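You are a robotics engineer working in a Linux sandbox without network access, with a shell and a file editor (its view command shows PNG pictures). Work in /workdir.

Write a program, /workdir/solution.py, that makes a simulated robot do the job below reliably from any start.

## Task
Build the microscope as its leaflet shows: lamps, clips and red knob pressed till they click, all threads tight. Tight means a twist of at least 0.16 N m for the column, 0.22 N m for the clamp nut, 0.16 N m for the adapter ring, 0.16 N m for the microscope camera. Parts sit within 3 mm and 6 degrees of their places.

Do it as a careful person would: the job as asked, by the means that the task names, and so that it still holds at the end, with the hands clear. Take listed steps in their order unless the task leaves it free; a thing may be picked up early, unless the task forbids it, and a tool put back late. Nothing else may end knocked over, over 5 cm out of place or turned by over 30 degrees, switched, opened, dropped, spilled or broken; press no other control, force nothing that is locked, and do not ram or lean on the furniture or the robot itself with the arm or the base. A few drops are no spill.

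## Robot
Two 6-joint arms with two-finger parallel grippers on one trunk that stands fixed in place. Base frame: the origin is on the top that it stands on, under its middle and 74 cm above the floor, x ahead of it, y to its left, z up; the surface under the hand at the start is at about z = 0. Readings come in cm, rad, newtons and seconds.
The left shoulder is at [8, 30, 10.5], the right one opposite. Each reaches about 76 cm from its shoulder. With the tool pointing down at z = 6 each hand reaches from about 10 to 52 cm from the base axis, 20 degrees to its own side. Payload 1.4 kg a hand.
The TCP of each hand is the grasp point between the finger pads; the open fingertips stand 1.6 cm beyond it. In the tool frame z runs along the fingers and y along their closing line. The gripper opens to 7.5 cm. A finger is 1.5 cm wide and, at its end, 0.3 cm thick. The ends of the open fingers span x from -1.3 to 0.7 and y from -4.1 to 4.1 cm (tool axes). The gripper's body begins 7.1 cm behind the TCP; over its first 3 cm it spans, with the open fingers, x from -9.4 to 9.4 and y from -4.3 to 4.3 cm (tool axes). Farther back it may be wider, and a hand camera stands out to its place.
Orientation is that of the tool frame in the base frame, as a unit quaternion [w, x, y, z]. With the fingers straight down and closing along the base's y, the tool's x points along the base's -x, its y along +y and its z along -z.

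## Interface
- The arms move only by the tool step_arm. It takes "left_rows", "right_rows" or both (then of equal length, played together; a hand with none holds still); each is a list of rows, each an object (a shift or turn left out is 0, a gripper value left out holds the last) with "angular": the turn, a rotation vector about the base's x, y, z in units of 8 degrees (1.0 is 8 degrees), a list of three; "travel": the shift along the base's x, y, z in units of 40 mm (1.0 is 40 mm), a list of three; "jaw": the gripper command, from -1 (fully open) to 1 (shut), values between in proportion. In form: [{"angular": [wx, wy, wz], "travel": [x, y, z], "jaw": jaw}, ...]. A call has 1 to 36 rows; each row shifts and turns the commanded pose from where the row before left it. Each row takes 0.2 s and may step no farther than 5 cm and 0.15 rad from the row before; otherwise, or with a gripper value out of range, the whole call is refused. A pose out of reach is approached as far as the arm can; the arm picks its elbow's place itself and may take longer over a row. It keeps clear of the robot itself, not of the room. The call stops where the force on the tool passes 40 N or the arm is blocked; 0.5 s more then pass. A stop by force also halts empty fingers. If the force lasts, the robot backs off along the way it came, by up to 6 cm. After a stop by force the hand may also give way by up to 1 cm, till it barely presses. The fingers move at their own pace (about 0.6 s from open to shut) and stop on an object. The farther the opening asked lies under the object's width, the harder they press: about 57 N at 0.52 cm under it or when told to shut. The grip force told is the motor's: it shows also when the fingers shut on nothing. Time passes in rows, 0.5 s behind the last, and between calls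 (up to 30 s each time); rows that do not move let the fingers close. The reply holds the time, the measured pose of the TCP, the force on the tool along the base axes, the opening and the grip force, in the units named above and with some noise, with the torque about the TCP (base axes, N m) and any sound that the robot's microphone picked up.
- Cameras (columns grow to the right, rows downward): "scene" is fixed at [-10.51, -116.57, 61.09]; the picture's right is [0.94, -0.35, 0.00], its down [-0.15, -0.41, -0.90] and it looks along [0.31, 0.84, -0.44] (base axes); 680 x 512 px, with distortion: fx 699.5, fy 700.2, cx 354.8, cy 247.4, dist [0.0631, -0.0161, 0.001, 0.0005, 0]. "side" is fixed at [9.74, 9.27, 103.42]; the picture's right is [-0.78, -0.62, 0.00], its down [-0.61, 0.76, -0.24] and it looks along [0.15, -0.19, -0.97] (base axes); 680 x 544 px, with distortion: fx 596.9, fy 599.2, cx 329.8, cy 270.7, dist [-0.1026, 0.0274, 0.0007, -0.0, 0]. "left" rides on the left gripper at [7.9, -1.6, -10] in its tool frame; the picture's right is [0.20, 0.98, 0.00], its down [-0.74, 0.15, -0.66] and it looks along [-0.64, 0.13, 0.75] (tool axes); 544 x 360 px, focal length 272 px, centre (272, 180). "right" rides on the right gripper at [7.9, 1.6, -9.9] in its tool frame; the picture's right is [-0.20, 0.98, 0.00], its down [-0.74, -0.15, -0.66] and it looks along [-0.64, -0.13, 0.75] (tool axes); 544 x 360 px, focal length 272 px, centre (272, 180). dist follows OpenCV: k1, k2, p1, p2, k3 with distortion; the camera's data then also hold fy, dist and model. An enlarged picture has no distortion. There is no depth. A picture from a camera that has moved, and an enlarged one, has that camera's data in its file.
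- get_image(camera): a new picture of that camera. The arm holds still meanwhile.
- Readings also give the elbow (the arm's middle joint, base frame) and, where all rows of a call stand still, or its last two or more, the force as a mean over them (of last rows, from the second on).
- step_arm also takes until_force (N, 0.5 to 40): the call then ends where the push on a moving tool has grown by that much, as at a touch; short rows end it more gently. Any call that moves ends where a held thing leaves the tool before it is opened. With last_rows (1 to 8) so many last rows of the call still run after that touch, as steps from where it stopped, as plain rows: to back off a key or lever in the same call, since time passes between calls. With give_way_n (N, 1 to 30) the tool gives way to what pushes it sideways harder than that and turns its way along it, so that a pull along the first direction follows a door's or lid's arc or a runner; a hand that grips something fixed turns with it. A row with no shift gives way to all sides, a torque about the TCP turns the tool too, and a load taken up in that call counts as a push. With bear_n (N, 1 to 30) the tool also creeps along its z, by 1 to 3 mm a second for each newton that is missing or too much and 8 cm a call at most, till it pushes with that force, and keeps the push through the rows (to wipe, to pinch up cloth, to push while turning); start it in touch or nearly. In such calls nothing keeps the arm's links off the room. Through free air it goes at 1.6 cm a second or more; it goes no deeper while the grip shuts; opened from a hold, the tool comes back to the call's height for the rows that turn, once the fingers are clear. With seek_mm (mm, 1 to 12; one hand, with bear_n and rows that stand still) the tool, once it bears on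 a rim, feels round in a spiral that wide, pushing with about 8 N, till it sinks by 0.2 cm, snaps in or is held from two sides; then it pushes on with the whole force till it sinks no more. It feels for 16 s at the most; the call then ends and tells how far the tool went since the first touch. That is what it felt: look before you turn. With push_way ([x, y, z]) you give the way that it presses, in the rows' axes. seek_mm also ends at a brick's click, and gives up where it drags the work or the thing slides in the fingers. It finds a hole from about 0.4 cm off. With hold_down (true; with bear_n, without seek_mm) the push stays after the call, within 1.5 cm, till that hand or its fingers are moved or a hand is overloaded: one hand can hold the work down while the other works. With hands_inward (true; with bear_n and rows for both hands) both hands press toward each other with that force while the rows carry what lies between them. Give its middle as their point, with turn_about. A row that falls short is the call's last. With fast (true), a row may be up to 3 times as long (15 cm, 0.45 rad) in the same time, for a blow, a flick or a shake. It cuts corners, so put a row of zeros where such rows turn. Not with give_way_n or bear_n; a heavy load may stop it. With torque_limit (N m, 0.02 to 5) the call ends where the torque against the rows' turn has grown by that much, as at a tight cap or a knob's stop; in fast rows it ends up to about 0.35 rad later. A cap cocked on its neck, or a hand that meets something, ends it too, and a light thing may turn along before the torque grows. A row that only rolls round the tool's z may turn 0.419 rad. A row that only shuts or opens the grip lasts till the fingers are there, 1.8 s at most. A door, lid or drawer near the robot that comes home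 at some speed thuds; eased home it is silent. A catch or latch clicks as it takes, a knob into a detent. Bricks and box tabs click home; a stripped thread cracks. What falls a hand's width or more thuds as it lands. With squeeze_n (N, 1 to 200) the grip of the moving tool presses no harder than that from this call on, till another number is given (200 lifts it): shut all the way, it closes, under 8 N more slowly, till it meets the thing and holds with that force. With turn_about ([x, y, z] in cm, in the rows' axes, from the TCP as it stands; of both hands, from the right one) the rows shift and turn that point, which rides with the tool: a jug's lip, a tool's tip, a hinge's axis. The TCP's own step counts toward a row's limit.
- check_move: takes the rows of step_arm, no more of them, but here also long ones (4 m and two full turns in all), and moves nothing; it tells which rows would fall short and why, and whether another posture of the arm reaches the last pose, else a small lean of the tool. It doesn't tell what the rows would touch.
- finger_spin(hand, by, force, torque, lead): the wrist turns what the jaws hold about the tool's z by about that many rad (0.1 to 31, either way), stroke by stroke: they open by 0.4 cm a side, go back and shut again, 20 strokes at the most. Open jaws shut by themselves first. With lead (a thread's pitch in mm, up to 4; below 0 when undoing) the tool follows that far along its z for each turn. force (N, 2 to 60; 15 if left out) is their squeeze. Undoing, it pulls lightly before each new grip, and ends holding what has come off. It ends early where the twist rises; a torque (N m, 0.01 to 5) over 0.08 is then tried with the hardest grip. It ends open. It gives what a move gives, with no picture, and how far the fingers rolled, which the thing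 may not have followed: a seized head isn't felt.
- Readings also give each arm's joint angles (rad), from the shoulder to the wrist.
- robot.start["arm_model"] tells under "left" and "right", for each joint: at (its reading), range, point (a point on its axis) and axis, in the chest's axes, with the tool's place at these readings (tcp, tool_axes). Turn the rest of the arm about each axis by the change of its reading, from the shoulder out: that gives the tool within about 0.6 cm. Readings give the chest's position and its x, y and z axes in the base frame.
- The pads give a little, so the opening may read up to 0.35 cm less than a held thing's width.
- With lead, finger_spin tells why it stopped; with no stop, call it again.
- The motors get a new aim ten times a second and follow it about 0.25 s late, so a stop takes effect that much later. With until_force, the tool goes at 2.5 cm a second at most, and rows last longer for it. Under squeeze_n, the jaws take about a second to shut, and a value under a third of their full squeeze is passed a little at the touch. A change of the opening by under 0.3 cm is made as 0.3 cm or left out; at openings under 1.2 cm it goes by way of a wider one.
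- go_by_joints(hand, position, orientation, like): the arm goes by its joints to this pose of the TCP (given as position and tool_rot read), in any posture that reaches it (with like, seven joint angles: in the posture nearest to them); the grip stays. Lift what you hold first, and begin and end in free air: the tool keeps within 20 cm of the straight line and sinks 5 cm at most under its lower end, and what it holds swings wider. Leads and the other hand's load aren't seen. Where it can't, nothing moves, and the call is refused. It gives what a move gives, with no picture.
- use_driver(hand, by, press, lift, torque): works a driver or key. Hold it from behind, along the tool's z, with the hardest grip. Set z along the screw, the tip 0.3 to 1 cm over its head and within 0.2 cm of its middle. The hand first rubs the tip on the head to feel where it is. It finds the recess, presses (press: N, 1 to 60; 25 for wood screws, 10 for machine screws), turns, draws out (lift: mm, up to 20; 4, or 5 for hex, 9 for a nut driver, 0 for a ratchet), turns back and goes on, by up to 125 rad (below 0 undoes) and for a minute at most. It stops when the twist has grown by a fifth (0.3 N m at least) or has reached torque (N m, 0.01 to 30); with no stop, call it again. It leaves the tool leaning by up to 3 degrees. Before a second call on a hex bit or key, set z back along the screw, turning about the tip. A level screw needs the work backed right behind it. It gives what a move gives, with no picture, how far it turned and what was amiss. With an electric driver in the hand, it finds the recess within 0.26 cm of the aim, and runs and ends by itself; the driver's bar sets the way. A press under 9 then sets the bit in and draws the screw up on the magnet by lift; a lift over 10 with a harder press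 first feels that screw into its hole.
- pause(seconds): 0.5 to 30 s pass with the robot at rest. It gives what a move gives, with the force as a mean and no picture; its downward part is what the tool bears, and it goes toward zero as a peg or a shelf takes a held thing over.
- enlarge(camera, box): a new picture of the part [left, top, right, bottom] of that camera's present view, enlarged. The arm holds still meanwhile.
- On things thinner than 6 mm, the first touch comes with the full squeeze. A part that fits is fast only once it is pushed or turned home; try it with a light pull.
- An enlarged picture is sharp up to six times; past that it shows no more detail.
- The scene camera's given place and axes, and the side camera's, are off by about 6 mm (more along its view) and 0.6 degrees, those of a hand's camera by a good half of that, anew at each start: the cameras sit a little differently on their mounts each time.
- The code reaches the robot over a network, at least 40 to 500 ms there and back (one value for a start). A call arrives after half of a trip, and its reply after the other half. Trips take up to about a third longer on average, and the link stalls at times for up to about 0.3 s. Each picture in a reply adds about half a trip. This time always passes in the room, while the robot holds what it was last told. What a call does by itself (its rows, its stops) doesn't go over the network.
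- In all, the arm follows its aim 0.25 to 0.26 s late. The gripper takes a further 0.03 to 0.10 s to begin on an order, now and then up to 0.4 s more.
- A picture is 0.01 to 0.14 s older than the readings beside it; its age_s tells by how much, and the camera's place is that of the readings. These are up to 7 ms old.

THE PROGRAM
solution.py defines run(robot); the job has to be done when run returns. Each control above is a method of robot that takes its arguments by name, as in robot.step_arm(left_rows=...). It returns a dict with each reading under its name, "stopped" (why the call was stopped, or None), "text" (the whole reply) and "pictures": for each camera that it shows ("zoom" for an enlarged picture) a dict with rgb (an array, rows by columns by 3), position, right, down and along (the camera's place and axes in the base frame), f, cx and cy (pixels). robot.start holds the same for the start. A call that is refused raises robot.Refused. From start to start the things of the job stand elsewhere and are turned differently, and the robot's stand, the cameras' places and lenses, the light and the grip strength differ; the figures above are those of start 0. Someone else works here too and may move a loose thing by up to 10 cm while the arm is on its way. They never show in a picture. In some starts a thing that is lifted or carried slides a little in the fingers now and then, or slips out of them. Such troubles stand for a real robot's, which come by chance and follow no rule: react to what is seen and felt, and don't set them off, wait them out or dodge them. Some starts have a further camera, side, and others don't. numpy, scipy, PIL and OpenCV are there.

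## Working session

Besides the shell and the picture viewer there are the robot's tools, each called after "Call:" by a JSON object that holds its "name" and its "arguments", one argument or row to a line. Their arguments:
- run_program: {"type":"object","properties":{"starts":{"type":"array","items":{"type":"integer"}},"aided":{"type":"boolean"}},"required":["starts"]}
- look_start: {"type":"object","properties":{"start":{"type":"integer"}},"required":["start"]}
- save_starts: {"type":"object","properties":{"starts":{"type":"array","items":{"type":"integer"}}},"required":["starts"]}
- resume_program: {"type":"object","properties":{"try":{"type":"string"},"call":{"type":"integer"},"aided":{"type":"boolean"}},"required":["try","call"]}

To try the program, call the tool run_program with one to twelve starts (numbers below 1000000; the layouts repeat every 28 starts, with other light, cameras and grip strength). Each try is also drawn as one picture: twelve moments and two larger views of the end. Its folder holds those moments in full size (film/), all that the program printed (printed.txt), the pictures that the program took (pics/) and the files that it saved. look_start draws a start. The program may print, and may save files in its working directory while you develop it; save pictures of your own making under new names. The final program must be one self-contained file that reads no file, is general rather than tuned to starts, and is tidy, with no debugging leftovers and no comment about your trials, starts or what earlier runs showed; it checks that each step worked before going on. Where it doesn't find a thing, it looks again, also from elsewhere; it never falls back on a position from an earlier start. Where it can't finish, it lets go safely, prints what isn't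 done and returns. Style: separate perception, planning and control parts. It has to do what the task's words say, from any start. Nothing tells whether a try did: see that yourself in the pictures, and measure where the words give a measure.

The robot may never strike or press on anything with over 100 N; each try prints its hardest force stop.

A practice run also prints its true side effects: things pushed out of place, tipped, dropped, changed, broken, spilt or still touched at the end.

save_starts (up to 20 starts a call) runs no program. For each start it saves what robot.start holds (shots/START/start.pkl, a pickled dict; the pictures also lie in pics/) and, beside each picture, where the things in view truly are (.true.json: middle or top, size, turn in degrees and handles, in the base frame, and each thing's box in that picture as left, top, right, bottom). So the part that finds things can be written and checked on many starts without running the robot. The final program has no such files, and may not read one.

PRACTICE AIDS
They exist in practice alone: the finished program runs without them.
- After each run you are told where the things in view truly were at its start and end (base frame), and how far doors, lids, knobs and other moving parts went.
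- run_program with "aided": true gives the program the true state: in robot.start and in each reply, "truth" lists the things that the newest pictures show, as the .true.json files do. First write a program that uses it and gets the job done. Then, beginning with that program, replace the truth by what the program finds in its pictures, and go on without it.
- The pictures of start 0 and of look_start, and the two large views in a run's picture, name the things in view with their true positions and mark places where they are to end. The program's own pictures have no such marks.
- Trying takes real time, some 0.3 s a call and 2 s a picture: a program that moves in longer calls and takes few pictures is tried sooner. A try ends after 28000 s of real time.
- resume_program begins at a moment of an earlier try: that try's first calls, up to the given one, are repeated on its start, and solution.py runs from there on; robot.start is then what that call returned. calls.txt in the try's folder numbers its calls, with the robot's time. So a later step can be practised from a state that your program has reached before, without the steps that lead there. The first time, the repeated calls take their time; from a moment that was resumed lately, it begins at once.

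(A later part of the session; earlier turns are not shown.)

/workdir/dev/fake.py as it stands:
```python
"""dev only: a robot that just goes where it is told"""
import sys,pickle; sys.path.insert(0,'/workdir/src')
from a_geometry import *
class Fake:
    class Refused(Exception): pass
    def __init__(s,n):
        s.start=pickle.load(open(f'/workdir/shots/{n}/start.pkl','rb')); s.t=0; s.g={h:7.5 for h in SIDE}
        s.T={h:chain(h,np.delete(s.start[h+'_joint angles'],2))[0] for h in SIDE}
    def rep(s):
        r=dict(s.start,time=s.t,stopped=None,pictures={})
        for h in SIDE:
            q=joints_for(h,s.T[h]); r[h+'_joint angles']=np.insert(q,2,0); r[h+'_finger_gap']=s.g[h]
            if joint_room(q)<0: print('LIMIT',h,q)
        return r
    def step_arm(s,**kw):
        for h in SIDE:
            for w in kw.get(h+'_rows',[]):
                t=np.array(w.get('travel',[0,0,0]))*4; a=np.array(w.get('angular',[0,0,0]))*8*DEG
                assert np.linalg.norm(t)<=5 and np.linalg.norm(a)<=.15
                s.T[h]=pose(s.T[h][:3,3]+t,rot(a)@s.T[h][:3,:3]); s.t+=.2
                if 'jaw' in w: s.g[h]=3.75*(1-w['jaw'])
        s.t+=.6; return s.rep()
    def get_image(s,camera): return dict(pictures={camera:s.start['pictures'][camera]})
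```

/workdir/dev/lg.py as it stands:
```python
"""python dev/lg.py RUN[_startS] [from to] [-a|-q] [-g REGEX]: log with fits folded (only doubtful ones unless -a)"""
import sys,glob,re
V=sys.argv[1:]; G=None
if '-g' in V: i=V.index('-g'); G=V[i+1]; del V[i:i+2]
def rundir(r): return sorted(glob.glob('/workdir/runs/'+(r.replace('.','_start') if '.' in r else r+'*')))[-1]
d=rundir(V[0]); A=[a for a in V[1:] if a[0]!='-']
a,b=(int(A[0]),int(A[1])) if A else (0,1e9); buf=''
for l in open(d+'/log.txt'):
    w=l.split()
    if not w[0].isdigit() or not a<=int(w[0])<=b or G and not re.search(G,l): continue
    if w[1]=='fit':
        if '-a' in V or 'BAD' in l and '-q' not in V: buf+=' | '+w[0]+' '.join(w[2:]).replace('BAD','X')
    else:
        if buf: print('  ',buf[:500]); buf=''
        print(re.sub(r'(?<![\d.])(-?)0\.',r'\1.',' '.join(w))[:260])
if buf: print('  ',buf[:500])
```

View /workdir/v/a.png

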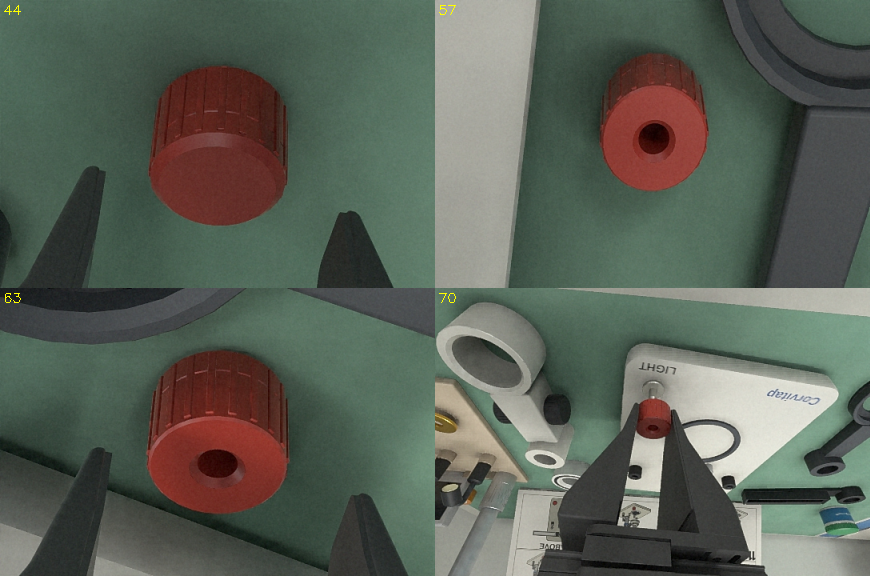

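```bash
cd /workdir && cat src/h_grasp.py | head -290
```

```text
from g_plan import *

# =====================================================================================
# Planning, part 2: where each part belongs, and how to hold it on its way there.
# =====================================================================================

PAD = np.array([(x, 0, z) for x in np.arange(-2.5, 0.6, 0.1) for z in np.arange(-0.8, 1.45, 0.1)
                if x > -0.57 - 0.86 * (1.44 - z)])
LEANS = np.arange(-84, 91, 7) * DEG


class Grip:
    """Two opposite faces of a part: their distance, the heights they span, and the fingertips' height.

    Flat faces are met with the hand heading along them; round ones (along is None) from any side.
    A spare grip serves to move the part about or to steady it, but not to put it home.  All is told in a frame that
    is the part's own one turned by some angle about x."""

    leans, slack = LEANS, 1.3

    def __init__(self, width, span, tip, at=(0, 0), along=None, leeway=0, cost=0.0, spare=False, tipped=0):
        self.width, self.span, self.tip, self.at, self.cost, self.spare = width, span, tip, at, cost, spare
        self.along, self.frame = along, pose(turn=rot(EX * tipped * DEG))
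        self.middle = apply(self.frame, (*at, tip + 0.5))
        self.opening, self.ajar = min(width + self.slack, OPEN), min(width + 0.9, OPEN)
        self.round_about = self.opening if along is None else OPEN
        self.headings = DEG * (np.arange(0, 360, 12) if along is None else
                               np.add.outer((along, along + 180), np.arange(-leeway, leeway + 1, 12)).ravel())

    def attitudes(self, attempt):
        """Headings and leans to try; those of each further attempt lie between the ones before."""
        sideways, over = wrap(attempt * np.array([0.382, 0.586]), 1)
        return product(self.headings + sideways * 12 * DEG * (len(self.headings) > 2), self.leans + over * 5 * DEG)

    def tool(self, heading, lean):
        """The tool's pose in the part's frame."""
        turn = tool_turn(heading, lean)
        pad = PAD @ turn.T
        height = pad[:, 2] - pad[:, 2].min() + self.tip
        middle = pad[(height >= self.span[0]) & (height <= self.span[1])].mean(0)
        return self.frame @ pose((*(self.at - middle[:2]), self.tip - pad[:, 2].min()), turn)


class Pinch(Grip):
    """A spare grip on a narrow flange, from the side and with the fingers' straight edges."""

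    leans, slack = np.array([83, 88]) * DEG, 2.4

    def tool(self, heading, lean):
        turn = tool_turn(heading, lean)
        return pose(EZ * self.tip - turn @ (0.58, 0, 0.4), turn)


class Sidelong(Grip):
    """A grip at some height on a part that has toppled: the fingertips reach only a little past its axis."""

    leans = np.r_[-139:-40:7, 41:140:7] * DEG

    def __init__(self, width, height, cost=0.5, **options):
        super().__init__(width, None, height - 0.5, cost=cost, **options)

    def tool(self, heading, lean):
        turn = tool_turn(heading, lean)
        pad = PAD @ turn.T
        beyond = pad @ unit(turn[:, 2] * (1, 1, 0))
        touching = pad[np.abs(beyond.max() - np.clip(0.33 * self.width, 0.35, 1.0) - beyond) < 0.08]
        return self.frame @ pose((*self.at, self.tip + 0.5) - touching.mean(0), turn)


class Thread:
    """The twist (N m) that makes it tight, a squeeze (N) that slips well above that, and what turns along with it.

    The pitch is given where the hand's camera can't see the part go down."""

    def __init__(self, tight, squeeze, drags=None, pitch=0.0):
        self.tight, self.squeeze, self.drags, self.pitch = tight, squeeze, drags, pitch


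class Part:
    """joint tells how the part is joined to its host, and seat is its pose on that.

    Heights over the seat: depth is where it first meets the host, and rest where it stops before it is pressed or
    screwed; from slide it may go the rest of the way by itself.  The first lead of its way down is a loose fit.
    lift is how far it has to rise out of its holder, and play how far its yaw may be off (None: any yaw will do).
    sag is how it tilts (degrees about x and y) as long as it isn't clamped, and snap the push (N) that should make it click."""

    def __init__(self, joint, host, seat, depth, grips, rest=0.0, slide=0.0, lead=0.0, lift=0.0, play=None, weight=0.0,
                 sag=(0, 0), thread=None, snap=28):
        self.thread, self.snap, self.is_poised = thread, snap, slide >= depth
        self.joint, self.host, self.seat, self.depth, self.grips = joint, host, upright(*seat), depth, grips
        self.rest, self.slide, self.lead, self.lift, self.weight = rest, slide, lead, lift, weight
        self.any_yaw, self.play = play is None, np.inf if play is None else play * DEG
        self.sag = pose(EZ * 2.6 * np.hypot(*sag) * DEG, rot(np.r_[sag, 0] * DEG))


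def on_stud(z, grips, joint="loose", **options):
    return Part(joint, "base", (*COLUMN_AT, z), 22.56 - z, grips, **options)


def on_shaft(z, grips, **options):
    return on_stud(z, grips, lead=1.7, **options)


def far_ring(width, height, tip):
    return Grip(width, (0, height), tip, (0, -ARM_LENGTH), cost=0.5, spare=True)


PARTS = {
    "knob": Part("click", "base", (*KNOB_AT, 2.28), 1.04, [Grip(2.22, (0, 1.55), 0.4)], rest=0.24),
    "plate": Part("loose", "base", (*STAGE_AT, 2.0), 0.5,
                  [Grip(5.98, (0, 0.56), z, cost=cost) for z, cost in ((-0.1, 0), (0.25, 2), (0.42, 4))], slide=0.5, lift=0.3),
    **{f"clip {i + 1}": Part("click", "base", (*at, 2.87), 0.7, [Grip(1.14, (0.2, 1.15), 0.42, along=90, leeway=48)],
                             rest=0.1, lift=0.7, play=3, snap=15) for i, at in enumerate(CLIPS_AT)},
    **{f"lamp {i + 1}": Part("click", "base", (*at, 3.19), 1.0, [Grip(1.5, (0, 2.3), 0.95)], rest=0.2, lift=1.0, play=3)
       for i, at in enumerate(LAMPS_AT)},
    "column": Part("thread", "base", (*COLUMN_AT, 2.58), 1.47,
                   [Grip(2.0, (5, 18), z, cost=0.01 * z) for z in (7, 10, 13, 15.5)], rest=0.6, lift=2.0, weight=3.5,
                   thread=Thread(0.16, 50, pitch=0.15)),
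    "collar": on_shaft(7.57, [Grip(3.56, (0, 1.18), 0.25)], slide=11),
    "lamp bracket": on_shaft(8.77, [Grip(3.4, (0, 1.96), 0.25), far_ring(6.6, 0.95, 0.25)], slide=10, play=0.8,
                             sag=(1.3, 0)),
    "spacer": on_shaft(10.77, [Grip(3.0, (0, 4.47), z) for z in (1.2, 2.6)], slide=8),
    "ring light": Part("loose", "lamp bracket", (0, -ARM_LENGTH, 0.28), 0.67, [Grip(5.6, (0, 2.19), 0.95)]),
    "focus arm": on_shaft(15.27, [Grip(3.6, (0, 3.96), z) for z in (0.8, 2.0)] + [far_ring(5.2, 2.96, 0.8)],
                          slide=3, play=0.8, weight=2.0, sag=(1.2, 0)),
    "screen bracket": on_shaft(19.27, [Grip(3.4, (0, 1.56), 0.25)]
                               + [Grip(2.3, (0, 1.76), 0.25, (x, 0), 0, spare=True) for x in (7, 9.5, 12)]
                               + [Grip(1.76, (-1.15, 1.15), -1.1, (x, 0.88), 0, spare=True, tipped=90) for x in (11, 13.5)],
                               play=0.8, sag=(0, 6.5)),
    "washer": on_stud(20.87, [Grip(3.0, (0, 0.28), -0.3)], slide=0.9, lift=0.5, sag=(0, 6.5)),
    "nut": on_stud(21.17, [Grip(3.6, (0.8, 2.1), 0.5)], "thread", rest=0.75, thread=Thread(0.22, 40, "screen bracket")),
    "lens": Part("loose", "focus arm", (0, -ARM_LENGTH, -3.01), 5.97,
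                 [Grip(3.42, (6.5, 8.89), 6.75), Pinch(4.4, (5.97, 6.48), 6.2, spare=True)], weight=2.0),
    "adapter": Part("thread", "lens", (0, 0, 8.89), 0.57, [Grip(3.6, (0, 1.78), 0.25), Grip(3.6, (0, 1.78), 0.8, cost=0.6)],
                    rest=0.25, thread=Thread(0.16, 20)),
    "camera": Part("thread", "adapter", (0, 0, 1.78), 0.57,
                   [Grip(4.8, (1.05, 3.95), z, along=a) for a in (0, 90) for z in (1.2, 2.0, 2.8)], rest=0.25,
                   thread=Thread(0.16, 22, "lens")),
    "monitor": Part("loose", "screen bracket", (9.47, 0, 0.66), 1.1,
                    [Grip(1.4, (0, 7.15), z, (x, 0), 0, cost=0.05 * abs(x))
                     for x in (-4.3, -2, 2, 4.3) for z in (2.5, 3.5, 4.5, 5.4)], lift=1.5, play=3, weight=1.5),
}

# Further grips, for parts that have toppled.
TOPPLED = {
    "knob": [Sidelong(2.22, 1.0)],
    "clip": [Sidelong(1.14, 0.85), Sidelong(1.14, 1.1, 0.8),
             *[Sidelong(0.1, z, 2.0, along=0, spare=True, tipped=90) for z in (2.2, 3.2)]],
    "lamp": [Sidelong(1.5, 1.5), Sidelong(0.52, 3.5, 1.0), Sidelong(1.48, -0.7, 1.0, at=(0, 5.1), tipped=120)],
    "column": [Sidelong(2.0, z, 0.05 * z) for z in (6.5, 9, 12)],
    "collar": [Sidelong(3.56, 0.7)],
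    "spacer": [Sidelong(3.0, z) for z in (2.0, 3.3)],
    "ring light": [Sidelong(5.6, 1.5)],
    "nut": [Sidelong(3.6, 1.5)],
    "lens": [Sidelong(3.42, 7.6), Sidelong(3.8, 3.8, spare=True)],
    "adapter": [Sidelong(3.6, 0.9)],
    "camera": [Sidelong(4.8, 2.5, along=a) for a in (0, 90)],
    "monitor": [Grip(7.15, (-0.7, 0.7), -0.35, (x, side * 3.575), 0, spare=True, tipped=side * 90)
                for x in (-3.5, 0, 3.5) for side in (-1, 1)]}


def seat_of(belief, name, z=0.0, yaw=0.0):
    return belief.place(PARTS[name].host) @ PARTS[name].seat @ upright(0, 0, z, yaw)


def least_clearance(room, tools, body, limit=1.0):
    """The least clearance over some tool poses; -1 if one is out of reach."""
    postures = [room.reach(tool) for tool in tools]
    if any(q is None for q in postures):
        return -1.0
    least = limit
    for q in postures:
        least = min(least, room.clearance(q, body, limit))
        if least < 0:
            break
    return least


def way_out(room, tool, body, length=4.5):
    """The pose at the end of the freest straight way out from a tool pose, or None."""
    here, back = least_clearance(room, [tool], body), -tool[:3, 2]
    ahead = unit((tool[:3, 3] - arm_foot(room.hand)) * (1, 1, 0))
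    plain = (back, EZ, unit(back + EZ), unit(back * (1, 1, 0)), unit(back * (1, 1, 0.3)), unit(EZ + 0.25 * ahead))
    slanting = [tool[:3, :3] @ unit((np.cos(a), np.sin(a), -z)) for z in (2, 1, 0.5, 0) for a in np.arange(8) * np.pi / 4]
    best, most = None, 0.0
    for far, ways, enough in ((length, plain, 1.2), (0.6 * length, plain, 1.2), (1.6 * length, plain, 0.5),
                              (length, slanting, 1.2), (0.6 * length, slanting, 0.5)):
        for way in ways:
            tools = [shifted(tool, s * way) for s in np.linspace(0, far, 2 + int(far / 0.8))[1:]]
            end = least_clearance(room, tools[-1:], body, 1.6) if way.any() else -1
            if end > most + 0.1 and least_clearance(room, tools, body) > min(here - 0.08, 0.35):
                best, most = tools[-1], end
        if most > enough:
            break
    return best if most > 0.5 else None


class Putting:
    """How a held part is brought home: its yaw on the seat, how far it slides by itself, and a cost."""

    def __init__(self, room, name, grip, hold, yaw):
        part, self.yaw, self.cost = PARTS[name], yaw, np.inf
        self.tool = seat_of(room.belief, name, 0, yaw) @ hold
        shut, ajar = (hand_body(room.hand, round(min(grip.width + more, OPEN), 1)) for more in (0, 0.9))
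        clear = least_clearance(room, [shifted(self.tool, EZ * (part.depth + 1.0))], shut)
        heights = np.linspace(part.depth, 0, 2 + int(part.depth / 0.8)) if part.slide > 1 else (part.depth, part.slide)
        self.slide = np.inf
        for height in heights if clear > 0.15 else ():
            here = least_clearance(room, [shifted(self.tool, EZ * height)], ajar)
            if here < (0.5 if height > part.slide > 1 or self.slide <= part.slide else 0.03):
                break
            self.slide, clear = height, min(clear, here)
        if self.slide <= part.slide:
            room_left = min(joint_room(room.reach(shifted(self.tool, EZ * z))) for z in (self.slide, part.depth + 1.0))
            self.cost = (tight_cost(clear) + 0.15 * self.slide + 4 * max(0, 0.2 - room_left)
                         + (abs(yaw) * shows_yaw(name) if is_makeshift(part, grip) else press_cost(room, part, self.tool)))


def tight_cost(clearance):
    return 0.25 / (clearance + 0.1)


def press_cost(room, part, tool):
    """A press is firmest where it leaves the soft wrist unloaded."""
    q = room.reach(tool) if part.joint == "click" else None
    return 0.0 if q is None else 8 * np.linalg.norm(weight_torques(room.hand, q)[3:])


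def puttings(room, name, grip, hold):
    """The ways to put a part home that is held so (the tool's pose in its frame), the best first."""
    part = PARTS[name]
    yaws = [] if grip.spare else range(0, 360, 12) if part.any_yaw else range(-96, 97, 16) if is_makeshift(part, grip) else [0]
    return sorted([p for p in (Putting(room, name, grip, hold, yaw * DEG) for yaw in yaws) if p.cost < np.inf],
                  key=lambda p: p.cost)


def is_makeshift(part, grip):
    """Whether a grip only gets a part into its socket, to be taken again for turning it true and pressing it."""
    return part.joint == "click" and isinstance(grip, Sidelong)


class Taking:
    """One way for a hand to hold a part."""

    def __init__(self, hand, grip, heading, lean):
        self.hand, self.grip, self.heading, self.lean = hand, grip, heading, lean
        self.hold, self.body = grip.tool(heading, lean), hand_body(hand, round(grip.opening, 1))

    def is_above_table(self, place):
        return apply(place @ self.hold, self.body.points)[:, 2].min() > 0.13

    def cost_at(self, room, place, lift):
        """The cost of taking the part at a place and lifting it; infinite where that can't be done."""
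        tool = place @ self.hold
        low, high = room.reach(tool), room.reach(shifted(tool, EZ * lift))
        clear = -1 if low is None or high is None else room.clearance(low, self.body, 0.6)
        if clear < 0.1:
            return np.inf
        return (tight_cost(clear) + self.grip.cost + 0.5 * abs(self.lean - 20 * DEG) + 4 * max(0, 0.2 - joint_room(high))
                + 0.1 * np.abs(low[4:] - (np.pi / 2, 0)).sum() + 0.07 * max(0, -SIDE[self.hand] * tool[1, 3] - 12)
                + 0.8 * max(0, 2 - own_room(self.hand, room.belief.errors[self.hand].read_joints(low))))


@lru_cache(4)
def all_takings(name, attempt, is_lying):
    """The holds in which the open hand is clear of the part itself."""
    grips = PARTS[name].grips + TOPPLED.get(kind(name), []) * is_lying
    takings = [Taking(hand, grip, *attitude) for hand in SIDE for grip in grips for attitude in grip.attitudes(attempt)]
    return [t for t in takings
            if shape_of(name).distance(inv(t.hold), t.body.points, 0.5) > min(0.3, 0.3 * (t.grip.opening - t.grip.width))]


def ranked(pairs):
    """The (cost, choice) pairs that are possible, the cheapest first."""
    return sorted([pair for pair in pairs if pair[0] < np.inf], key=lambda pair: pair[0])


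class Planner:
    """Chooses how to get one part from where it is to its seat; shunned are (hand, tool pose) pairs that have failed."""

    def __init__(self, belief, name, shunned=(), attempt=0, leave_out=()):
        self.belief, self.name, self.part, self.onward, self.shunned = belief, name, PARTS[name], {}, shunned
        self.is_stuck, self.is_lying = attempt >= 2, bool(tilt_of(belief.place(name)) > 0.7)
        self.takings = all_takings(name, attempt, self.is_lying)
        self.rooms = {hand: Room(belief, hand, leave_out, other_arm=False) for hand in SIDE}
        self.without = {hand: Room(belief, hand, [name, *belief.riders(name)], other_arm=False) for hand in SIDE}

    def onward_cost(self, taking):
        key = taking.hand, taking.grip, taking.lean, self.part.any_yaw or taking.heading
        if key not in self.onward:
```

```bash
cd /workdir && cat src/h_grasp.py | tail -n +291
```

```text
            ways = puttings(self.without[taking.hand], self.name, taking.grip, taking.hold)
            self.onward[key] = ways[0].cost if ways else np.inf
        return self.onward[key]

    def pickings(self, lift=None):
        place, lift = self.belief.place(self.name), self.part.lift + 1.5 if lift is None else lift
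        found = ranked((t.cost_at(self.rooms[t.hand], place, lift), t) for t in self.takings)
        return ranked((cost + self.drawback(t, place @ t.hold), t) for cost, t in found)

    def drawback(self, taking, tool):
        """The cost of taking a part unseen, or much as in an attempt that did not come off."""
        eye = apply(tool, CAMERA_MOUNT[taking.hand][:3, 3] - 2 * EZ)
        repeats = [max(0.4 * self.is_stuck, 1 - gap(tool, old)[1] / 0.8) for hand, old in self.shunned if hand == taking.hand]
        return 2.0 * self.without[taking.hand].hides(eye, tool[:3, 3]) + 2.5 * sum(repeats)

    def direct(self):
        """Holds that serve from where the part lies all the way to its seat, and keep well off the robot's body."""
        return ranked((cost + self.onward_cost(t), t) for cost, t in self.pickings()
                      if self.rooms[t.hand].reach(self.belief.place(self.name) @ t.hold, spare=0.8) is not None)

    def first_holds(self, spots):
        """The holds to start with; those that need no change of hold come first, until several attempts have failed."""
        direct = self.direct()[:25]
        if not self.is_stuck:
            yield from direct
        detours = self.detours(self.pickings(), spots)[:25]
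        yield from ranked([(cost, way.first) for cost, way in detours] + direct * self.is_stuck)

    def in_place(self):
        """Holds for setting right a part that is on its host already."""
        seat = seat_of(self.belief, self.name, 0, self.part.any_yaw * yaw_of(self.belief.local[self.name]))
        return ranked((cost + t.cost_at(self.without[t.hand], seat, 0) - 0.12 * np.hypot(*t.grip.at)
                       + press_cost(self.without[t.hand], self.part, seat @ t.hold), t) for cost, t in self.pickings(0))

    def finals(self, most, rest=None):
        """Some good holds for putting the part home, in which it can be taken from a pose of rest."""
        return some_of(ranked((self.onward_cost(t), t) for t in self.takings if rest is None or t.is_above_table(rest)), most)

    def best_at(self, choices, place, lift):
        return ranked((cost + t.cost_at(self.without[t.hand], place, lift), t) for cost, t in choices)

    def partners(self, first, finals):
        return [(cost, t) for cost, t in finals if t.hand != first.hand and hands_apart(first, t) > 2.4]

    def rests(self):
        """The ways to set the part aside: upright if it can stand; a toppled one also on its side, and on the base,
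        beside which the hand can go lower."""
        rests, up = [poses[0] for poses in any_way(self.name)], self.belief.place(self.name)[2, :3]
        standing = [rest for rest in rests if is_standing(rest)]
        lying = sorted([rest for rest in rests if 0.7 < tilt_of(rest) < 1.9], key=lambda rest: -rest[2, :3] @ up)[:1]
        raised = [shifted(rest, EZ * FLOORS["base"][2]) for rest in standing + lying * shows_yaw(self.name)]
        return standing + (lying + raised) * self.is_lying

    def free_places(self, rest, spots):
        """For spot after spot on the table, or on the base if a pose of rest is that high, the turns that have room there."""
        skin, points, base = shape_of(self.name).skin(0.6), self.without["left"].trees[0][0].data, self.belief.place("base")
        level = apply(rest, skin)[:, 2].min()
        is_raised, tree = level > 1, cKDTree(points[points[:, 2] > level + 0.1], balanced_tree=False)
        feet = skin[apply(rest, skin)[:, 2] < level + 0.2]
        for spot in RANDOM.permutation(apply(base, np.mgrid[-6:7:2, -9:10:2, 0:1].reshape(3, -1).T))[:, :2] if is_raised else spots:
            places = [upright(*spot, 0, yaw) @ rest for yaw in np.arange(0, 360, 30) * DEG]
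            yield [place for place in places
                   if tree.query(apply(place, skin), distance_upper_bound=4)[0].min() > (1.2 if is_raised or self.is_stuck else 3.0)
                   and (not is_raised or (np.abs(apply(inv(base) @ place, feet)[:, :2]) + 1 < FLOORS["base"][:2]).all())]

    def by_table(self, firsts, seconds, spots):
        """Ways to set the part aside with one of the first holds, so that it can be taken with one of the second.

        seconds gives those for a pose of rest."""
        found = []
        for rest in self.rests():
            downs = some_of([(cost, t) for cost, t in firsts if t.is_above_table(rest)], 40)
            ups = seconds(rest) if downs and not found else []
            for places in self.free_places(rest, spots) if ups else ():
                for place in places:
                    down = self.best_at(downs, place, 3)
                    up = self.best_at(ups, place, 3) if down else []
                    found += [(down[0][0] + up[0][0] + 2 / len(up), Detour(down[0][1], place))] if up else []
                if len(found) > 25:
                    break
        return found

    def resting_places(self, holds, spots):
        """Ways to set the part aside with one of some holds, so that it can be taken again."""
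        return ranked(self.by_table(holds, lambda rest: some_of(holds, 40), spots))

    def by_hand(self, firsts):
        """Ways to pass the part from one of the first holds to the other hand."""
        finals, found = self.finals(12), []
        partners = {first: self.partners(first, finals) for _, first in firsts}
        firsts = [(cost, first) for cost, first in firsts if partners[first]]
        for _ in range(2000 if firsts else 0):
            place = upright(*RANDOM.uniform((16, -32, 6, 0), (42, 26, 18, 2 * np.pi)))
            place = place @ pose(turn=rot(EY * RANDOM.uniform(-0.6, 0.6)))
            for cost, first in self.best_at([firsts[i] for i in RANDOM.permutation(len(firsts))[:6]], place, 1)[:1]:
                for more, final in self.best_at(partners[first], place, 1)[:1]:
                    postures = {t.hand: joints_for(t.hand, place @ t.hold) for t in (first, final)}
                    bodies = {t.hand: t.body.holding(shape_of(self.name), inv(t.hold)) for t in (first, final)}
                    if min(arms_apart(self.belief, postures),
                           *[self.without[hand].clearance(postures[hand], bodies[hand]) for hand in SIDE]) > 2.0:
                        found.append((cost + more + 0.3 * tilt_of(place), Detour(first, place, final)))
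            if len(found) > 25:
                break
        return found

    def detours(self, firsts, spots):
        """Ways to get from one of the first holds to a final one, if need be by table and then from hand to hand."""
        found = self.by_table(firsts, lambda rest: self.finals(90, rest), spots) + self.by_hand(firsts)
        if not found:
            finals = self.finals(6)
            givers = [(0.0, t) for t in self.takings if abs(t.lean - 0.2) < 0.5 and self.partners(t, finals)]
            found = self.by_table(firsts, lambda rest: [givers[i] for i in thinned(len(givers), 90)], spots)
        return ranked(found)


class Detour:
    """A change of hold: the first hold brings the part to a place, on the table or within the taker's reach."""

    def __init__(self, first, place, taker=None):
        self.first, self.place, self.taker = first, place, taker


def obstacle(belief, name, attempt):
    """Of the parts that stand about, the one that is most in the way of taking some part."""
    def farness(other):
        return shape_of(other).distance(belief.place(other), belief.place(name)[None, :3, 3], 50) - 0.6 * height_of(other)

    standing = [other for other in PARTS if other != name and belief.parent[other] in (None, "tray")
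                and any(is_standing(poses[0]) for poses in any_way(other)) and farness(other) < 9]
    return max(sorted(standing, key=farness)[:4], default=None,
               key=lambda other: len(Planner(belief, name, (), attempt, [other]).pickings()))


def some_of(choices, most):
    """A sample of the better choices."""
    return [choices[i] for i in thinned(min(len(choices), 5 * most), most)]


def hands_apart(first, second):
    points = apply(inv(first.hold) @ second.hold, second.body.points)
    opening = round(first.grip.opening, 1)
    return min(shape.distance(np.eye(4), points, 5.0)
               for shape in (fingers_shape(opening), palm_shape(opening), camera_shape(first.hand)))


def arms_apart(belief, postures, openings=None):
    left, right = (belief.arm_things(hand, postures[hand], openings and openings[hand]) for hand in SIDE)
    points = np.vstack([apply(place, shape.skin(1.3)) for shape, place in left])
    return min(shape.distance(place, points, 5.0) for shape, place in right)


class Turning:
    """The longest stroke that a hand can make round a seated part: its first heading and its length."""

    def __init__(self, room, name, grip, lean):
        self.belief, self.name, self.hand, self.grip, self.lean = room.belief, name, room.hand, grip, lean
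        self.body, self.whole = hand_body(room.hand, round(grip.round_about, 1)), self
        self.first, self.facing, angles = 0.0, yaw_of(seat_of(self.belief, name)), np.arange(0, 360, 6) * DEG
        free = [room.reach(tool, 0.1) is not None and room.reach(shifted(tool, EZ), 0.07) is not None
                and least_clearance(room, [tool], self.body) > 0.5 for tool in map(self.tool, angles)]
        start, count = longest_run(free * 2)
        self.length = min(count - 1, 24) * 6 * DEG
        self.first = self.heading((start + (count - 1) / 2) * 6 * DEG - self.length / 2)

    @property
    def cost(self):
        return self.grip.cost + 0.5 * abs(self.lean - 30 * DEG) - self.length

    @property
    def is_useful(self):
        """A square part can be gripped afresh only a quarter turn back."""
        return self.length > (29 if is_round(self.name) else 95) * DEG

    def heading(self, angle):
        return self.first - angle

    def tool(self, angle, height=0.0):
        """The tool's pose at an angle along the stroke, which keeps its headings when the seat swings."""
        seat = seat_of(self.belief, self.name, height)
        return seat @ upright(0, 0, 0, self.facing - yaw_of(seat)) @ self.grip.tool(self.heading(angle), self.lean)

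    def arc(self, start, end, height=0.0):
        return [self.tool(angle, height) for angle in np.linspace(start, end, 2 + int(abs(end - start) / (7.9 * DEG)))]

    def beside(self, helper, opening):
        """The longest part of the stroke that keeps clear of the other arm; a square part is kept hold of meanwhile."""
        angles, part, other = np.arange(0, self.length + 0.01, 12 * DEG), copy(self), OTHER[self.hand]
        own, margin = (self.grip.round_about, 2.4) if is_round(self.name) else (self.grip.width, 1.75)
        free = [arms_apart(self.belief, {self.hand: joints_for(self.hand, self.tool(angle)), other: helper},
                           {self.hand: own, other: opening}) > margin for angle in angles]
        if not all(free):
            start, count = longest_run(free)
            part.first, part.length = self.heading(angles[start]), (count - 1) * 12 * DEG
        return part


def longest_run(flags):
    """Where the longest run of true flags begins, and its length."""
    runs = [[*flags, False].index(False, i) - i for i in range(len(flags))]
    return int(np.argmax(runs)), max(runs)


def turnings(belief, name):
    """The ways to turn a part on its thread, the best first."""
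    found = []
    for hand in SIDE:
        room = Room(belief, hand, [name], other_arm=False)
        for grip in {grip.tip: grip for grip in PARTS[name].grips}.values():
            for lean in grip.leans[grip.leans > 0]:
                skin = hand_body(hand, round(grip.round_about, 1)).points
                if all(shape_of(name).distance(upright(0, 0, 0, yaw), apply(grip.tool(0, lean), skin), 1.0) > 0.3
                       for yaw in (0, np.pi / 4)):
                    found.append(Turning(room, name, grip, lean))
    return sorted([turning for turning in found if turning.is_useful], key=lambda turning: turning.cost)


def steadied_turnings(belief, name, planner):
    """Ways to turn a part, each with a hold of the other hand on what would turn along."""
    held, found = PARTS[name].thread.drags, []
    holds, ways = planner(held).in_place(), turnings(belief, name)
    for hand in SIDE:
        best = sorted([way for way in ways if way.hand == hand], key=lambda way: -way.grip.tip)[:4]
        for cost, taking in some_of([(cost, t) for cost, t in holds if t.hand != hand and t.grip.spare], 50):
            helper = joints_for(taking.hand, belief.place(held) @ taking.hold)
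            parts = [way.beside(helper, taking.grip.ajar) for way in best]
            found += [(part.cost + 0.3 * cost, (part, taking)) for part in parts if part.length > 29 * DEG]
    return ranked(found)


def anchorings(belief, planner):
    """Holds of the right hand on the screen bracket that leave the left one room at the focus arm."""
    def postures(name, hand):
        return [(cost, t, joints_for(hand, belief.place(name) @ t.hold))
                for cost, t in planner(name).in_place() if t.hand == hand and t.grip.spare]

    rings = postures("focus arm", "left")[:3]
    return [(cost, t) for cost, t, q in postures("screen bracket", "right")[:40]
            if any(arms_apart(belief, {"left": ring, "right": q}, dict(left=OPEN, right=t.grip.width)) > 3.5 for _, _, ring in rings)]
```

```bash
cd /workdir && python dev/lg.py 056.80 815 875 -q | cut -c1-200 | head -60; cat t14.py; cat t72.py; grep -E "found" runs/056_start80/log.txt | head -20
```

```text
819 aligned [ .02 .04 6.41 -. .18 -.06]
820 lowered 5.07 [.19 .1 5.28 .03 .18 .04] [-2.1 1.5 -3.2]
821 lowered 3.52 [ .32 -.18 4.51 -.89 -.62 -.18] [ .4 -.2 1.1]
822 nudged [-.08 .04 2.84 .27 1.32 -.16] [ .86 -.97 .2 ]
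823 lowered 1.76 [ .06 .01 1.76 .01 .67 -.18] [-.7 -1.3 .8]
824 lowered .00 [ .04 .01 .21 -.19 .3 -.22] [ .2 -.4 -.8]
827 let go [ .04 .01 .21 -.19 .3 -.22]
829 END lens [-.04 -.04 .07 -.15 .19 -. ]
829 SAVED lens wall 2716 cpu 295
829 TROUBLE no way to take the adapter
829 SAVED trouble829 wall 2722 cpu 301
833 TROUBLE no way to take the adapter
833 SAVED trouble833 wall 2737 cpu 308
837 MAKE ROOM adapter camera
839 TAKE camera left 21.86 90.00 2.00 (0, 0)
845 at grasp [ .01 -.02 .03 -.15 -.09 .17]
846 width 4.75 4.80
848 in hand True [-.01 -.08 .14 -.05 -.26 .22] force [ .1 .5 -2.8]
851 DROPPED camera [17. 13.17 2.26]
851 TROUBLE practice drop
851 SAVED trouble851 wall 2762 cpu 314
862 aside [ .18 1.07 1.59 2.37 -.74 -.35]
866 TROUBLE no way to take the adapter
866 SAVED trouble866 wall 2784 cpu 322
870 MAKE ROOM adapter None
870 TROUBLE no way to take the adapter
870 SAVED trouble870 wall 2796 cpu 328
874 MAKE ROOM adapter None
874 TROUBLE no way to take the adapter
874 SAVED trouble874 wall 2808 cpu 335
874 SAVED crash wall 2808 cpu 335
import sys,glob; sys.path.insert(0,'dev')
from devrun import *
from fake import Fake
def offline(run,tag='crash'):
    d=sorted(glob.glob('/workdir/runs/'+(run.replace('.','_start') if '.' in run else run+'*')))[-1]; S=pickle.load(open(f'{d}/state_{tag}.pkl','rb'))
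    S['belief'].lost=getattr(S['belief'],'lost',set()); S['attrs'].setdefault('sought',{})
    b=Builder(Fake(0)); b.belief=b.eyes.belief=S['belief']
    for k,v in S['attrs'].items(): setattr(b,k.replace('screwed','homed'),v)
    for h,a in b.arms.items(): a.belief=b.belief; a.error=b.belief.errors[h]
    return b,b.belief
if __name__=='__main__':
    b,B=offline('026'); l=b.load; room=b.room('left'); body=room.body()
    place=upright(16,2,0,-60*DEG); q=joints_for('left',shifted(place@l.hold,3*EZ)); q0=b.arms['left'].joints
    print(q0,q,room.clearance(q0,body),room.clearance(q,body),b.room('left',other_arm=False).clearance(q,body), b.arms['right'].tool[:3,3],knuckle_out('left',q))
    for s in np.linspace(0,1,11): print('%.1f'%room.clearance(q0+s*(q-q0),body),end=' ')
    print([(n,B.place(n)[:3,3].round()) for n in B.names() if B.parent[n] is None])
    t=time.time()
    try: print(len(room.path(q0,q,body)))
    except NoWay: print('no')
    print(time.time()-t)
"""offline: what blocks the picking of a fallen part?  python t72.py PART N side"""
from t14 import *
import sys, collections
name=sys.argv[1]; N=int(sys.argv[2]); k=int(sys.argv[3])
order=list(PARTS); prev=order[order.index(name)-1] if name!='knob' else 'knob'
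rng=np.random.default_rng(2); rests=any_way(name)[k]
for i in range(N):
    b,B=offline('054.%d'%(31,33,36,37,38)[i%5],prev)
    src=B.place(name)[:2,3]; dst=B.place('base')[:2,3]
    for _ in range(200):
        xy=src+rng.uniform(0,.4)*(dst-src)+rng.normal(0,3,2); B.forget(name)
        p=upright(*xy,0,rng.uniform(0,6.28))@rests[0]; p=b.eyes.landed(p,shape_of(name).middle,np.r_[xy,100])
        sk=apply(p,shape_of(name).skin(0.5))
        if all(s.distance(pl,sk,1)>-0.05 for s,pl in B.things()) and 14<xy[0]<46: break
    B.put(name,p,spread(.05,.5)); pl=b.planner(name); pk=pl.pickings(2.5)
    out=[]; why=collections.Counter()
    for t in pl.takings:
        if not t.is_above_table(p): continue
        room=pl.rooms[t.hand]; q=room.reach(p@t.hold)
        if q is None or room.reach(shifted(p@t.hold,2.5*EZ)) is None: why['reach']+=1; continue
        pts=apply(p@t.hold,t.body.points)
        d=min((shape_of(n).distance(B.place(n),pts,2),n) for n in B.names()); why[d[1]]+=1
        out.append((round(d[0],2),round(room.clearance(q,t.body,0.6),2),d[1],t.grip.width,round(t.lean/DEG)))
    print(i,p[:3,3].round(1),len(pk),dict(why),[tuple(float(x) if not isinstance(x,str) else x for x in o) for o in sorted(out)[::-1][:3]],flush=True)
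6 found base [ 27.24  -6.4   -0.    -0.02  -0.03 -96.33]
10 found screen bracket [ 42.95  25.05   0.     0.03   0.03 -97.16]
11 found lens [30.43 22.98 -0.    0.06  0.03 -0.25]
12 found camera [ 15.54  16.81   0.     0.    -0.   -79.16]
13 found collar [14.1  10.11  0.    0.   -0.02 -0.09]
14 found knob [34.34 16.69 -0.    0.01  0.   -0.04]
15 found spacer [29.36 16.72 -0.   -0.   -0.01 -0.09]
28 found focus arm [ 34.28 -22.21   0.    -0.06  -0.01 -88.89]
29 found ring light [ 43.19 -25.32  -0.    -0.01   0.03  -0.1 ]
37 found tray [ 25.66 -36.74   0.     0.02  -0.07 -93.36]
39 found nut [ 25.19 -22.27  -0.     0.    -0.    -0.01]
46 found lamp bracket [ 35.45   8.9   -0.     0.03  -0.   -89.76]
49 found adapter [13.95 28.45  0.    0.03 -0.01 -0.  ]
267 found column [ 34.79 -30.52   2.25   0.38  94.46  -0.36]
633 found nut [41.97 33.18  0.    0.01  0.02  0.  ]
```

```bash
cd /workdir && cat src/g_plan.py
```

```text
from f_find import *

# =====================================================================================
# Planning, part 1: clearance, paths and viewpoints.  Joints and poses are the true ones.
# =====================================================================================

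JOINT_LEVER = np.array([42.0, 42.0, 34.0, 22.0, 18.0, 10.0])
JOINT_MARGIN = 0.05
RANDOM = np.random.default_rng(0)


class Trouble(Exception):
    """A step that did not come off."""


class NoWay(Trouble):
    """A move that can't be planned."""


@lru_cache(2)
def keep_out(hand):
    """Points that fence off the robot's mast, the other arm's foot, the leaflets at the back and the bench to the left."""
    up, along = np.mgrid[0:30:0.9, -34:60:0.9].reshape(2, -1)
    leaflets = np.c_[np.where(along < 34, 51.0, 47.0) + 0.6 * up, along, up][(along < 15) | (along > 34)]
    others = Shape(box((13, 60), (37, 62), (0, 3.5), BLACK), box((50.5, 60), (14, 37), (0, 5), BLACK), *MAST.solids,
                   rod(7.0, (0, 17), BLACK, arm_foot(OTHER[hand])[:2]))
    return np.vstack([leaflets, others.skin(0.9)])


class Body:
    """Balls that stand for a hand and what it holds, bunched for a quick first test."""

    def __init__(self, points, radii):
        self.points, self.radii = points, np.broadcast_to(radii, len(points))
        self.bunch = np.unique(np.floor(points / 4), axis=0, return_inverse=True)[1].ravel()
        members = [self.bunch == i for i in range(self.bunch.max() + 1)]
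        self.middles = np.array([points[m].mean(0) for m in members])
        self.reaches = np.array([(np.linalg.norm(points[m] - middle, axis=1) + self.radii[m]).max()
                                 for m, middle in zip(members, self.middles)])

    def holding(self, shape, place):
        skin = apply(place, shape.skin(0.5))
        return Body(np.vstack([self.points, skin]), np.r_[self.radii, np.full(len(skin), 0.05)])


@lru_cache(64)
def hand_body(hand, opening):
    fingers = fingers_shape(opening)
    tips, roots = fingers.skin(0.4), fingers.skin(0.9)
    groups = [(tips[tips[:, 2] > -1.0], 0.03), (roots[roots[:, 2] <= -1.0], 0.15),
              (palm_shape(opening).skin(1.3), 0.3), (camera_shape(hand).skin(1.0), 0.2)]
    return Body(np.vstack([p for p, _ in groups]), np.concatenate([np.full(len(p), r) for p, r in groups]))


def segment_distance(points, a, b):
    s = np.clip((points - a) @ (b - a) / ((b - a) @ (b - a)), 0, 1)
    return np.linalg.norm(points - a - s[:, None] * (b - a), axis=1)


@lru_cache(2)
def hand_outline(hand):
    """Points on an open hand, and how much nearer than its fingers each may come to the robot's body."""
    groups = [(fingers_shape(OPEN).skin(1.6), 0.0), (palm_shape(OPEN).skin(2.0), 0.7), (camera_shape(hand).skin(1.6), 1.0)]
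    return np.vstack([p for p, _ in groups]), np.concatenate([np.full(len(p), slack) for p, slack in groups])


def knuckle_out(hand, q):
    """How far out the wrist is from the arm's first axis, near which the arm's postures are ill defined."""
    _, joints, axes = chain(hand, q)
    return (joints[4] - joints[0]) @ np.cross(axes[1], EZ)


def foot_distance(points, hand):
    return np.linalg.norm(np.maximum(np.abs(points - arm_foot(hand)) - (3.2, 8.1, 5.7), 0), axis=1) - 1.8


def own_room(hand, q):
    """How far a hand is from the zones round the arms' feet, its shoulder and upper arm that the robot refuses to enter."""
    is_folded, is_across = q[2] + 0.3 * q[3] >= 2.3, SIDE[hand] * q[0] < -1.0
    if not is_folded and not is_across:
        return np.inf
    (tool, joints, _), (points, slack) = chain(hand, q), hand_outline(hand)
    points = apply(tool, points)
    if not is_folded:
        return (foot_distance(points, OTHER[hand]) + slack).min() - 0.3
    shoulder = np.linalg.norm(points - joints[0] - 10.1 * EZ, axis=1) - 7.4
    zones = np.min([foot_distance(points, hand), shoulder, segment_distance(points, joints[1], joints[2]) - 4.5], axis=0)
    return min((zones + slack).min(), knuckle_out(hand, q) - 7.3)


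class Room:
    """All that one arm has to keep clear of; on its ways it also keeps above some level."""

    def __init__(self, belief, hand, leave_out=(), extra=(), other_arm=True, swept=(), apart=1.5, level=0.0):
        self.belief, self.hand, self.level = belief, hand, level
        things = belief.things([*leave_out, *belief.held(hand)])
        points = [keep_out(hand), *[apply(place, shape.skin(0.3 if shape.reach < 11 else 0.4)) for shape, place in things],
                  *[apply(place, shape.skin(0.9)) for shape, place in extra]]
        self.trees = [(cKDTree(np.vstack(points), balanced_tree=False, compact_nodes=False), 0.0)]
        if other_arm:
            points = [apply(place, shape.skin(1.3)) for shape, place in [*belief.arm_things(OTHER[hand]), *swept]]
            self.trees.append((cKDTree(np.vstack(points), balanced_tree=False, compact_nodes=False), apart))

    def body(self, opening=None):
        """The hand as it is now, with what it holds."""
        belief = self.belief
        body = hand_body(self.hand, round(belief.opening[self.hand] if opening is None else opening, 1))
        for name in belief.held(self.hand):
            body = body.holding(shape_of(name), inv(belief.place(self.hand)) @ belief.place(name))
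        return body

    def reach(self, tool, margin=JOINT_MARGIN, spare=0.0):
        """Joints for a tool pose, or None where the arm doesn't get there with some joint travel and room to spare."""
        q = joints_for(self.hand, tool)
        if joint_room(q) < 0:
            return None
        read = self.belief.errors[self.hand].read_joints(q)
        return q if joint_room(read) > margin and own_room(self.hand, read) > spare else None

    def clearance(self, q, body, limit=3.0):
        tool, joints = skeleton(self.hand, q)
        middles, points = apply(tool, body.middles), apply(tool, body.points)
        own = np.minimum(segment_distance(middles, joints[0], joints[1]) - 4.6,
                         segment_distance(middles, joints[1], joints[2]) - 3.8) - 0.6 * body.reaches
        links = np.vstack([np.linspace(joints[1], joints[2], 8)[2:], np.linspace(joints[2], joints[3], 9)[1:],
                           np.linspace(joints[4], joints[5], 3)])
        lens = apply(tool, camera_stalk(self.hand)[1:])
        least = min(limit, own.min(), own_room(self.hand, q) + 0.8, segment_distance(lens, joints[2], joints[3])[0] - 4.6,
                    (points[:, 2] - body.radii).min() + 0.15, links[:, 2].min() - LINK_RADIUS)
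        for tree, apart in self.trees:
            def distances(spots, radii):
                return tree.query(spots, distance_upper_bound=max(least + apart, 0) + np.max(radii))[0] - radii - apart

            near = (distances(middles, body.reaches) < least)[body.bunch]
            least = min(least, distances(links, LINK_RADIUS).min())
            if near.any():
                least = min(least, distances(points[near], body.radii[near]).min())
        return least

    def headroom(self, q, body):
        return apply(chain(self.hand, q)[0], body.points)[:, 2].min() - self.level if self.level else 99.0

    def hides(self, eye, spot):
        """Whether something stands between an eye and the surroundings of a spot."""
        return self.trees[0][0].query(np.linspace(eye, spot + 3 * unit(eye - spot), 12), distance_upper_bound=1)[0].min() < 0.9

    def sweep(self, a, b, body):
        """How far any point of the hand goes, about, between two postures."""
        corners = body.middles[thinned(len(body.middles), 12)]
        tracks = np.array([apply(chain(self.hand, q)[0], corners) for q in np.linspace(a, b, 3)])
        return np.linalg.norm(np.diff(tracks, axis=0), axis=2).sum(0).max() * 1.1 + 1e-3

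    def path(self, start, goal, body, rounds=3):
        """Postures from start to goal between which the arm can go straight by its joints."""
        for wanted, count in ((2.2, 120), (1.6, 250), (1.0, 500))[:rounds]:
            route = Route(self, body, start, goal, wanted).search(count)
            if route:
                return route
        raise NoWay(f"no free path for the {self.hand} arm")


class Route:
    """A search from both ends for a way that keeps a wanted clearance, less only where the ends force it to."""

    def __init__(self, room, body, start, goal, wanted):
        self.room, self.body, self.start, self.goal, self.wanted = room, body, start, goal, wanted
        self.ends = [(q, room.clearance(q, body) - 0.15, room.headroom(q, body) - 1.0) for q in (start, goal)]

    def spare(self, q):
        need = min(self.wanted, *[clear + 0.08 * effort(q, end) for end, clear, _ in self.ends])
        height = min(self.wanted, *[head + 0.1 * self.wanted * effort(q, end) for end, _, head in self.ends])
        return min(self.room.clearance(q, self.body, self.wanted + 2.5) - need, self.room.headroom(q, self.body) - height)

    def advance(self, a, b):
        """b if the arm gets there from a, or else a posture on the way there."""
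        length, s, safe = self.room.sweep(a, b, self.body), 0.0, 0.0
        while s < 1:
            spare = self.spare(a + s * (b - a))
            if spare < 0:
                return a + 0.7 * safe * (b - a)
            s, safe = s + (spare + 0.25 * self.wanted) / length, s
        return b

    def waypoints(self, count, trees):
        """Postures to route through: the ends raised or drawn back, and random ones round the direct way or those reached."""
        tools = [chain(self.room.hand, q)[0] for q in (self.start, self.goal)]
        for far, back, tool in product((2.5, 6), (False, True), tools):
            yield self.room.reach(shifted(tool, far * (-tool[:3, 2] if back else EZ)))
        for i in range(count):
            s, wide = np.clip(RANDOM.uniform(-0.3, 1.3), 0, 1), RANDOM.uniform(0.1, 1.3)
            middle = self.start + s * (self.goal - self.start) - wide * np.array([0, 0.25, 0.1, 0.1, 0, 0])
            if i > 60 and i % 2:
                tree = min(trees, key=len)
                middle, wide = tree[RANDOM.integers(len(tree))][-1], 0.6 * wide
            yield np.clip(RANDOM.normal(middle, wide * np.array([0.2, 0.3, 0.3, 0.3, 0.25, 0.3])), JOINT_LOW + 0.12, JOINT_HIGH - 0.12)

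    def is_open(self, q):
        return joint_room(q) > 0 and knuckle_out(self.room.hand, q) > 7 and self.spare(q) > 0.2

    def search(self, count):
        if self.advance(self.start, self.goal) is self.goal:
            return [self.start, self.goal]
        trees = [[self.start]], [[self.goal]]
        for target in filter(self.is_open, self.waypoints(count, trees)):
            branches = []
            for tree in trees:
                branch = min(tree, key=lambda way: effort(way[-1], target))
                branches.append(branch + [self.advance(branch[-1], target)])
                if effort(*branches[-1][-2:]) > 1:
                    tree.append(branches[-1])
            if all(branch[-1] is target for branch in branches):
                return self.shortened(branches[0] + branches[1][-2::-1])
        return None

    def shortened(self, way):
        for _ in range(12):
            i = 0
            while i < len(way) - 2:
                j = next(j for j in range(len(way) - 1, i, -1) if j == i + 1 or self.advance(way[i], way[j]) is way[j])
                way, i = way[:i + 1] + way[j:], i + 1
            if len(way) > 2:
                k = RANDOM.integers(1, len(way) - 1)
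                nearer = way[k] + 0.3 * (way[k - 1] + RANDOM.uniform() * (way[k + 1] - way[k - 1]) - way[k])
                if self.advance(way[k - 1], nearer) is nearer and self.advance(nearer, way[k + 1]) is way[k + 1]:
                    way = way[:k] + [nearer] + way[k + 1:]
        return way


def effort(a, b):
    return np.linalg.norm((a - b) * JOINT_LEVER)


def viewpoints(room, points, distance, dislike, things=()):
    """Unlike postures from which a hand's camera sees some points, the best first.

    dislike rates the directions from the points to the eye."""
    belief, hand, target = room.belief, room.hand, np.mean(points, axis=0)
    now, mount, body = belief.errors[hand].true_joints(), belief.local[hand + " eye"], room.body()
    options = []
    for heading in np.arange(0, 360, 15) * DEG:
        for lean in np.arange(-50, 71, 10) * DEG:
            turn = tool_turn(heading, lean)
            for column in (0, -0.55, 0.55):
                ray = unit((column, -0.3, 1))
                way = -turn @ mount[:3, :3] @ ray
                rating = dislike(way)
                for far in (0.85, 1, 1.2, 1.5, 1.9) if rating < 9 else ():
                    q = joints_for(hand, pose(target - turn @ apply(mount, ray * far * distance), turn))
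                    if joint_room(q) > 0.12:
                        options.append((rating + 2 * abs(far - 1) + abs(column) + effort(q, now) / 60, q))
    ready, given = [], []
    for cost, q in sorted(options, key=lambda option: option[0]) + [(np.inf, None)]:
        while ready and ready[0][0] <= cost:
            best = ready.pop(0)[1]
            if all(effort(best, old) > 22 for old in given):
                given.append(best)
                yield best
        if q is not None and knuckle_out(hand, q) > 8 and min(room.clearance(q, body), room.headroom(q, body)) > 2.0:
            hidden = 1 - share_seen(apply(chain(hand, q)[0], mount[:3, 3]), np.array(points), things)
            ready = sorted(ready + [(cost + 4 * hidden, q)], key=lambda option: option[0])
```

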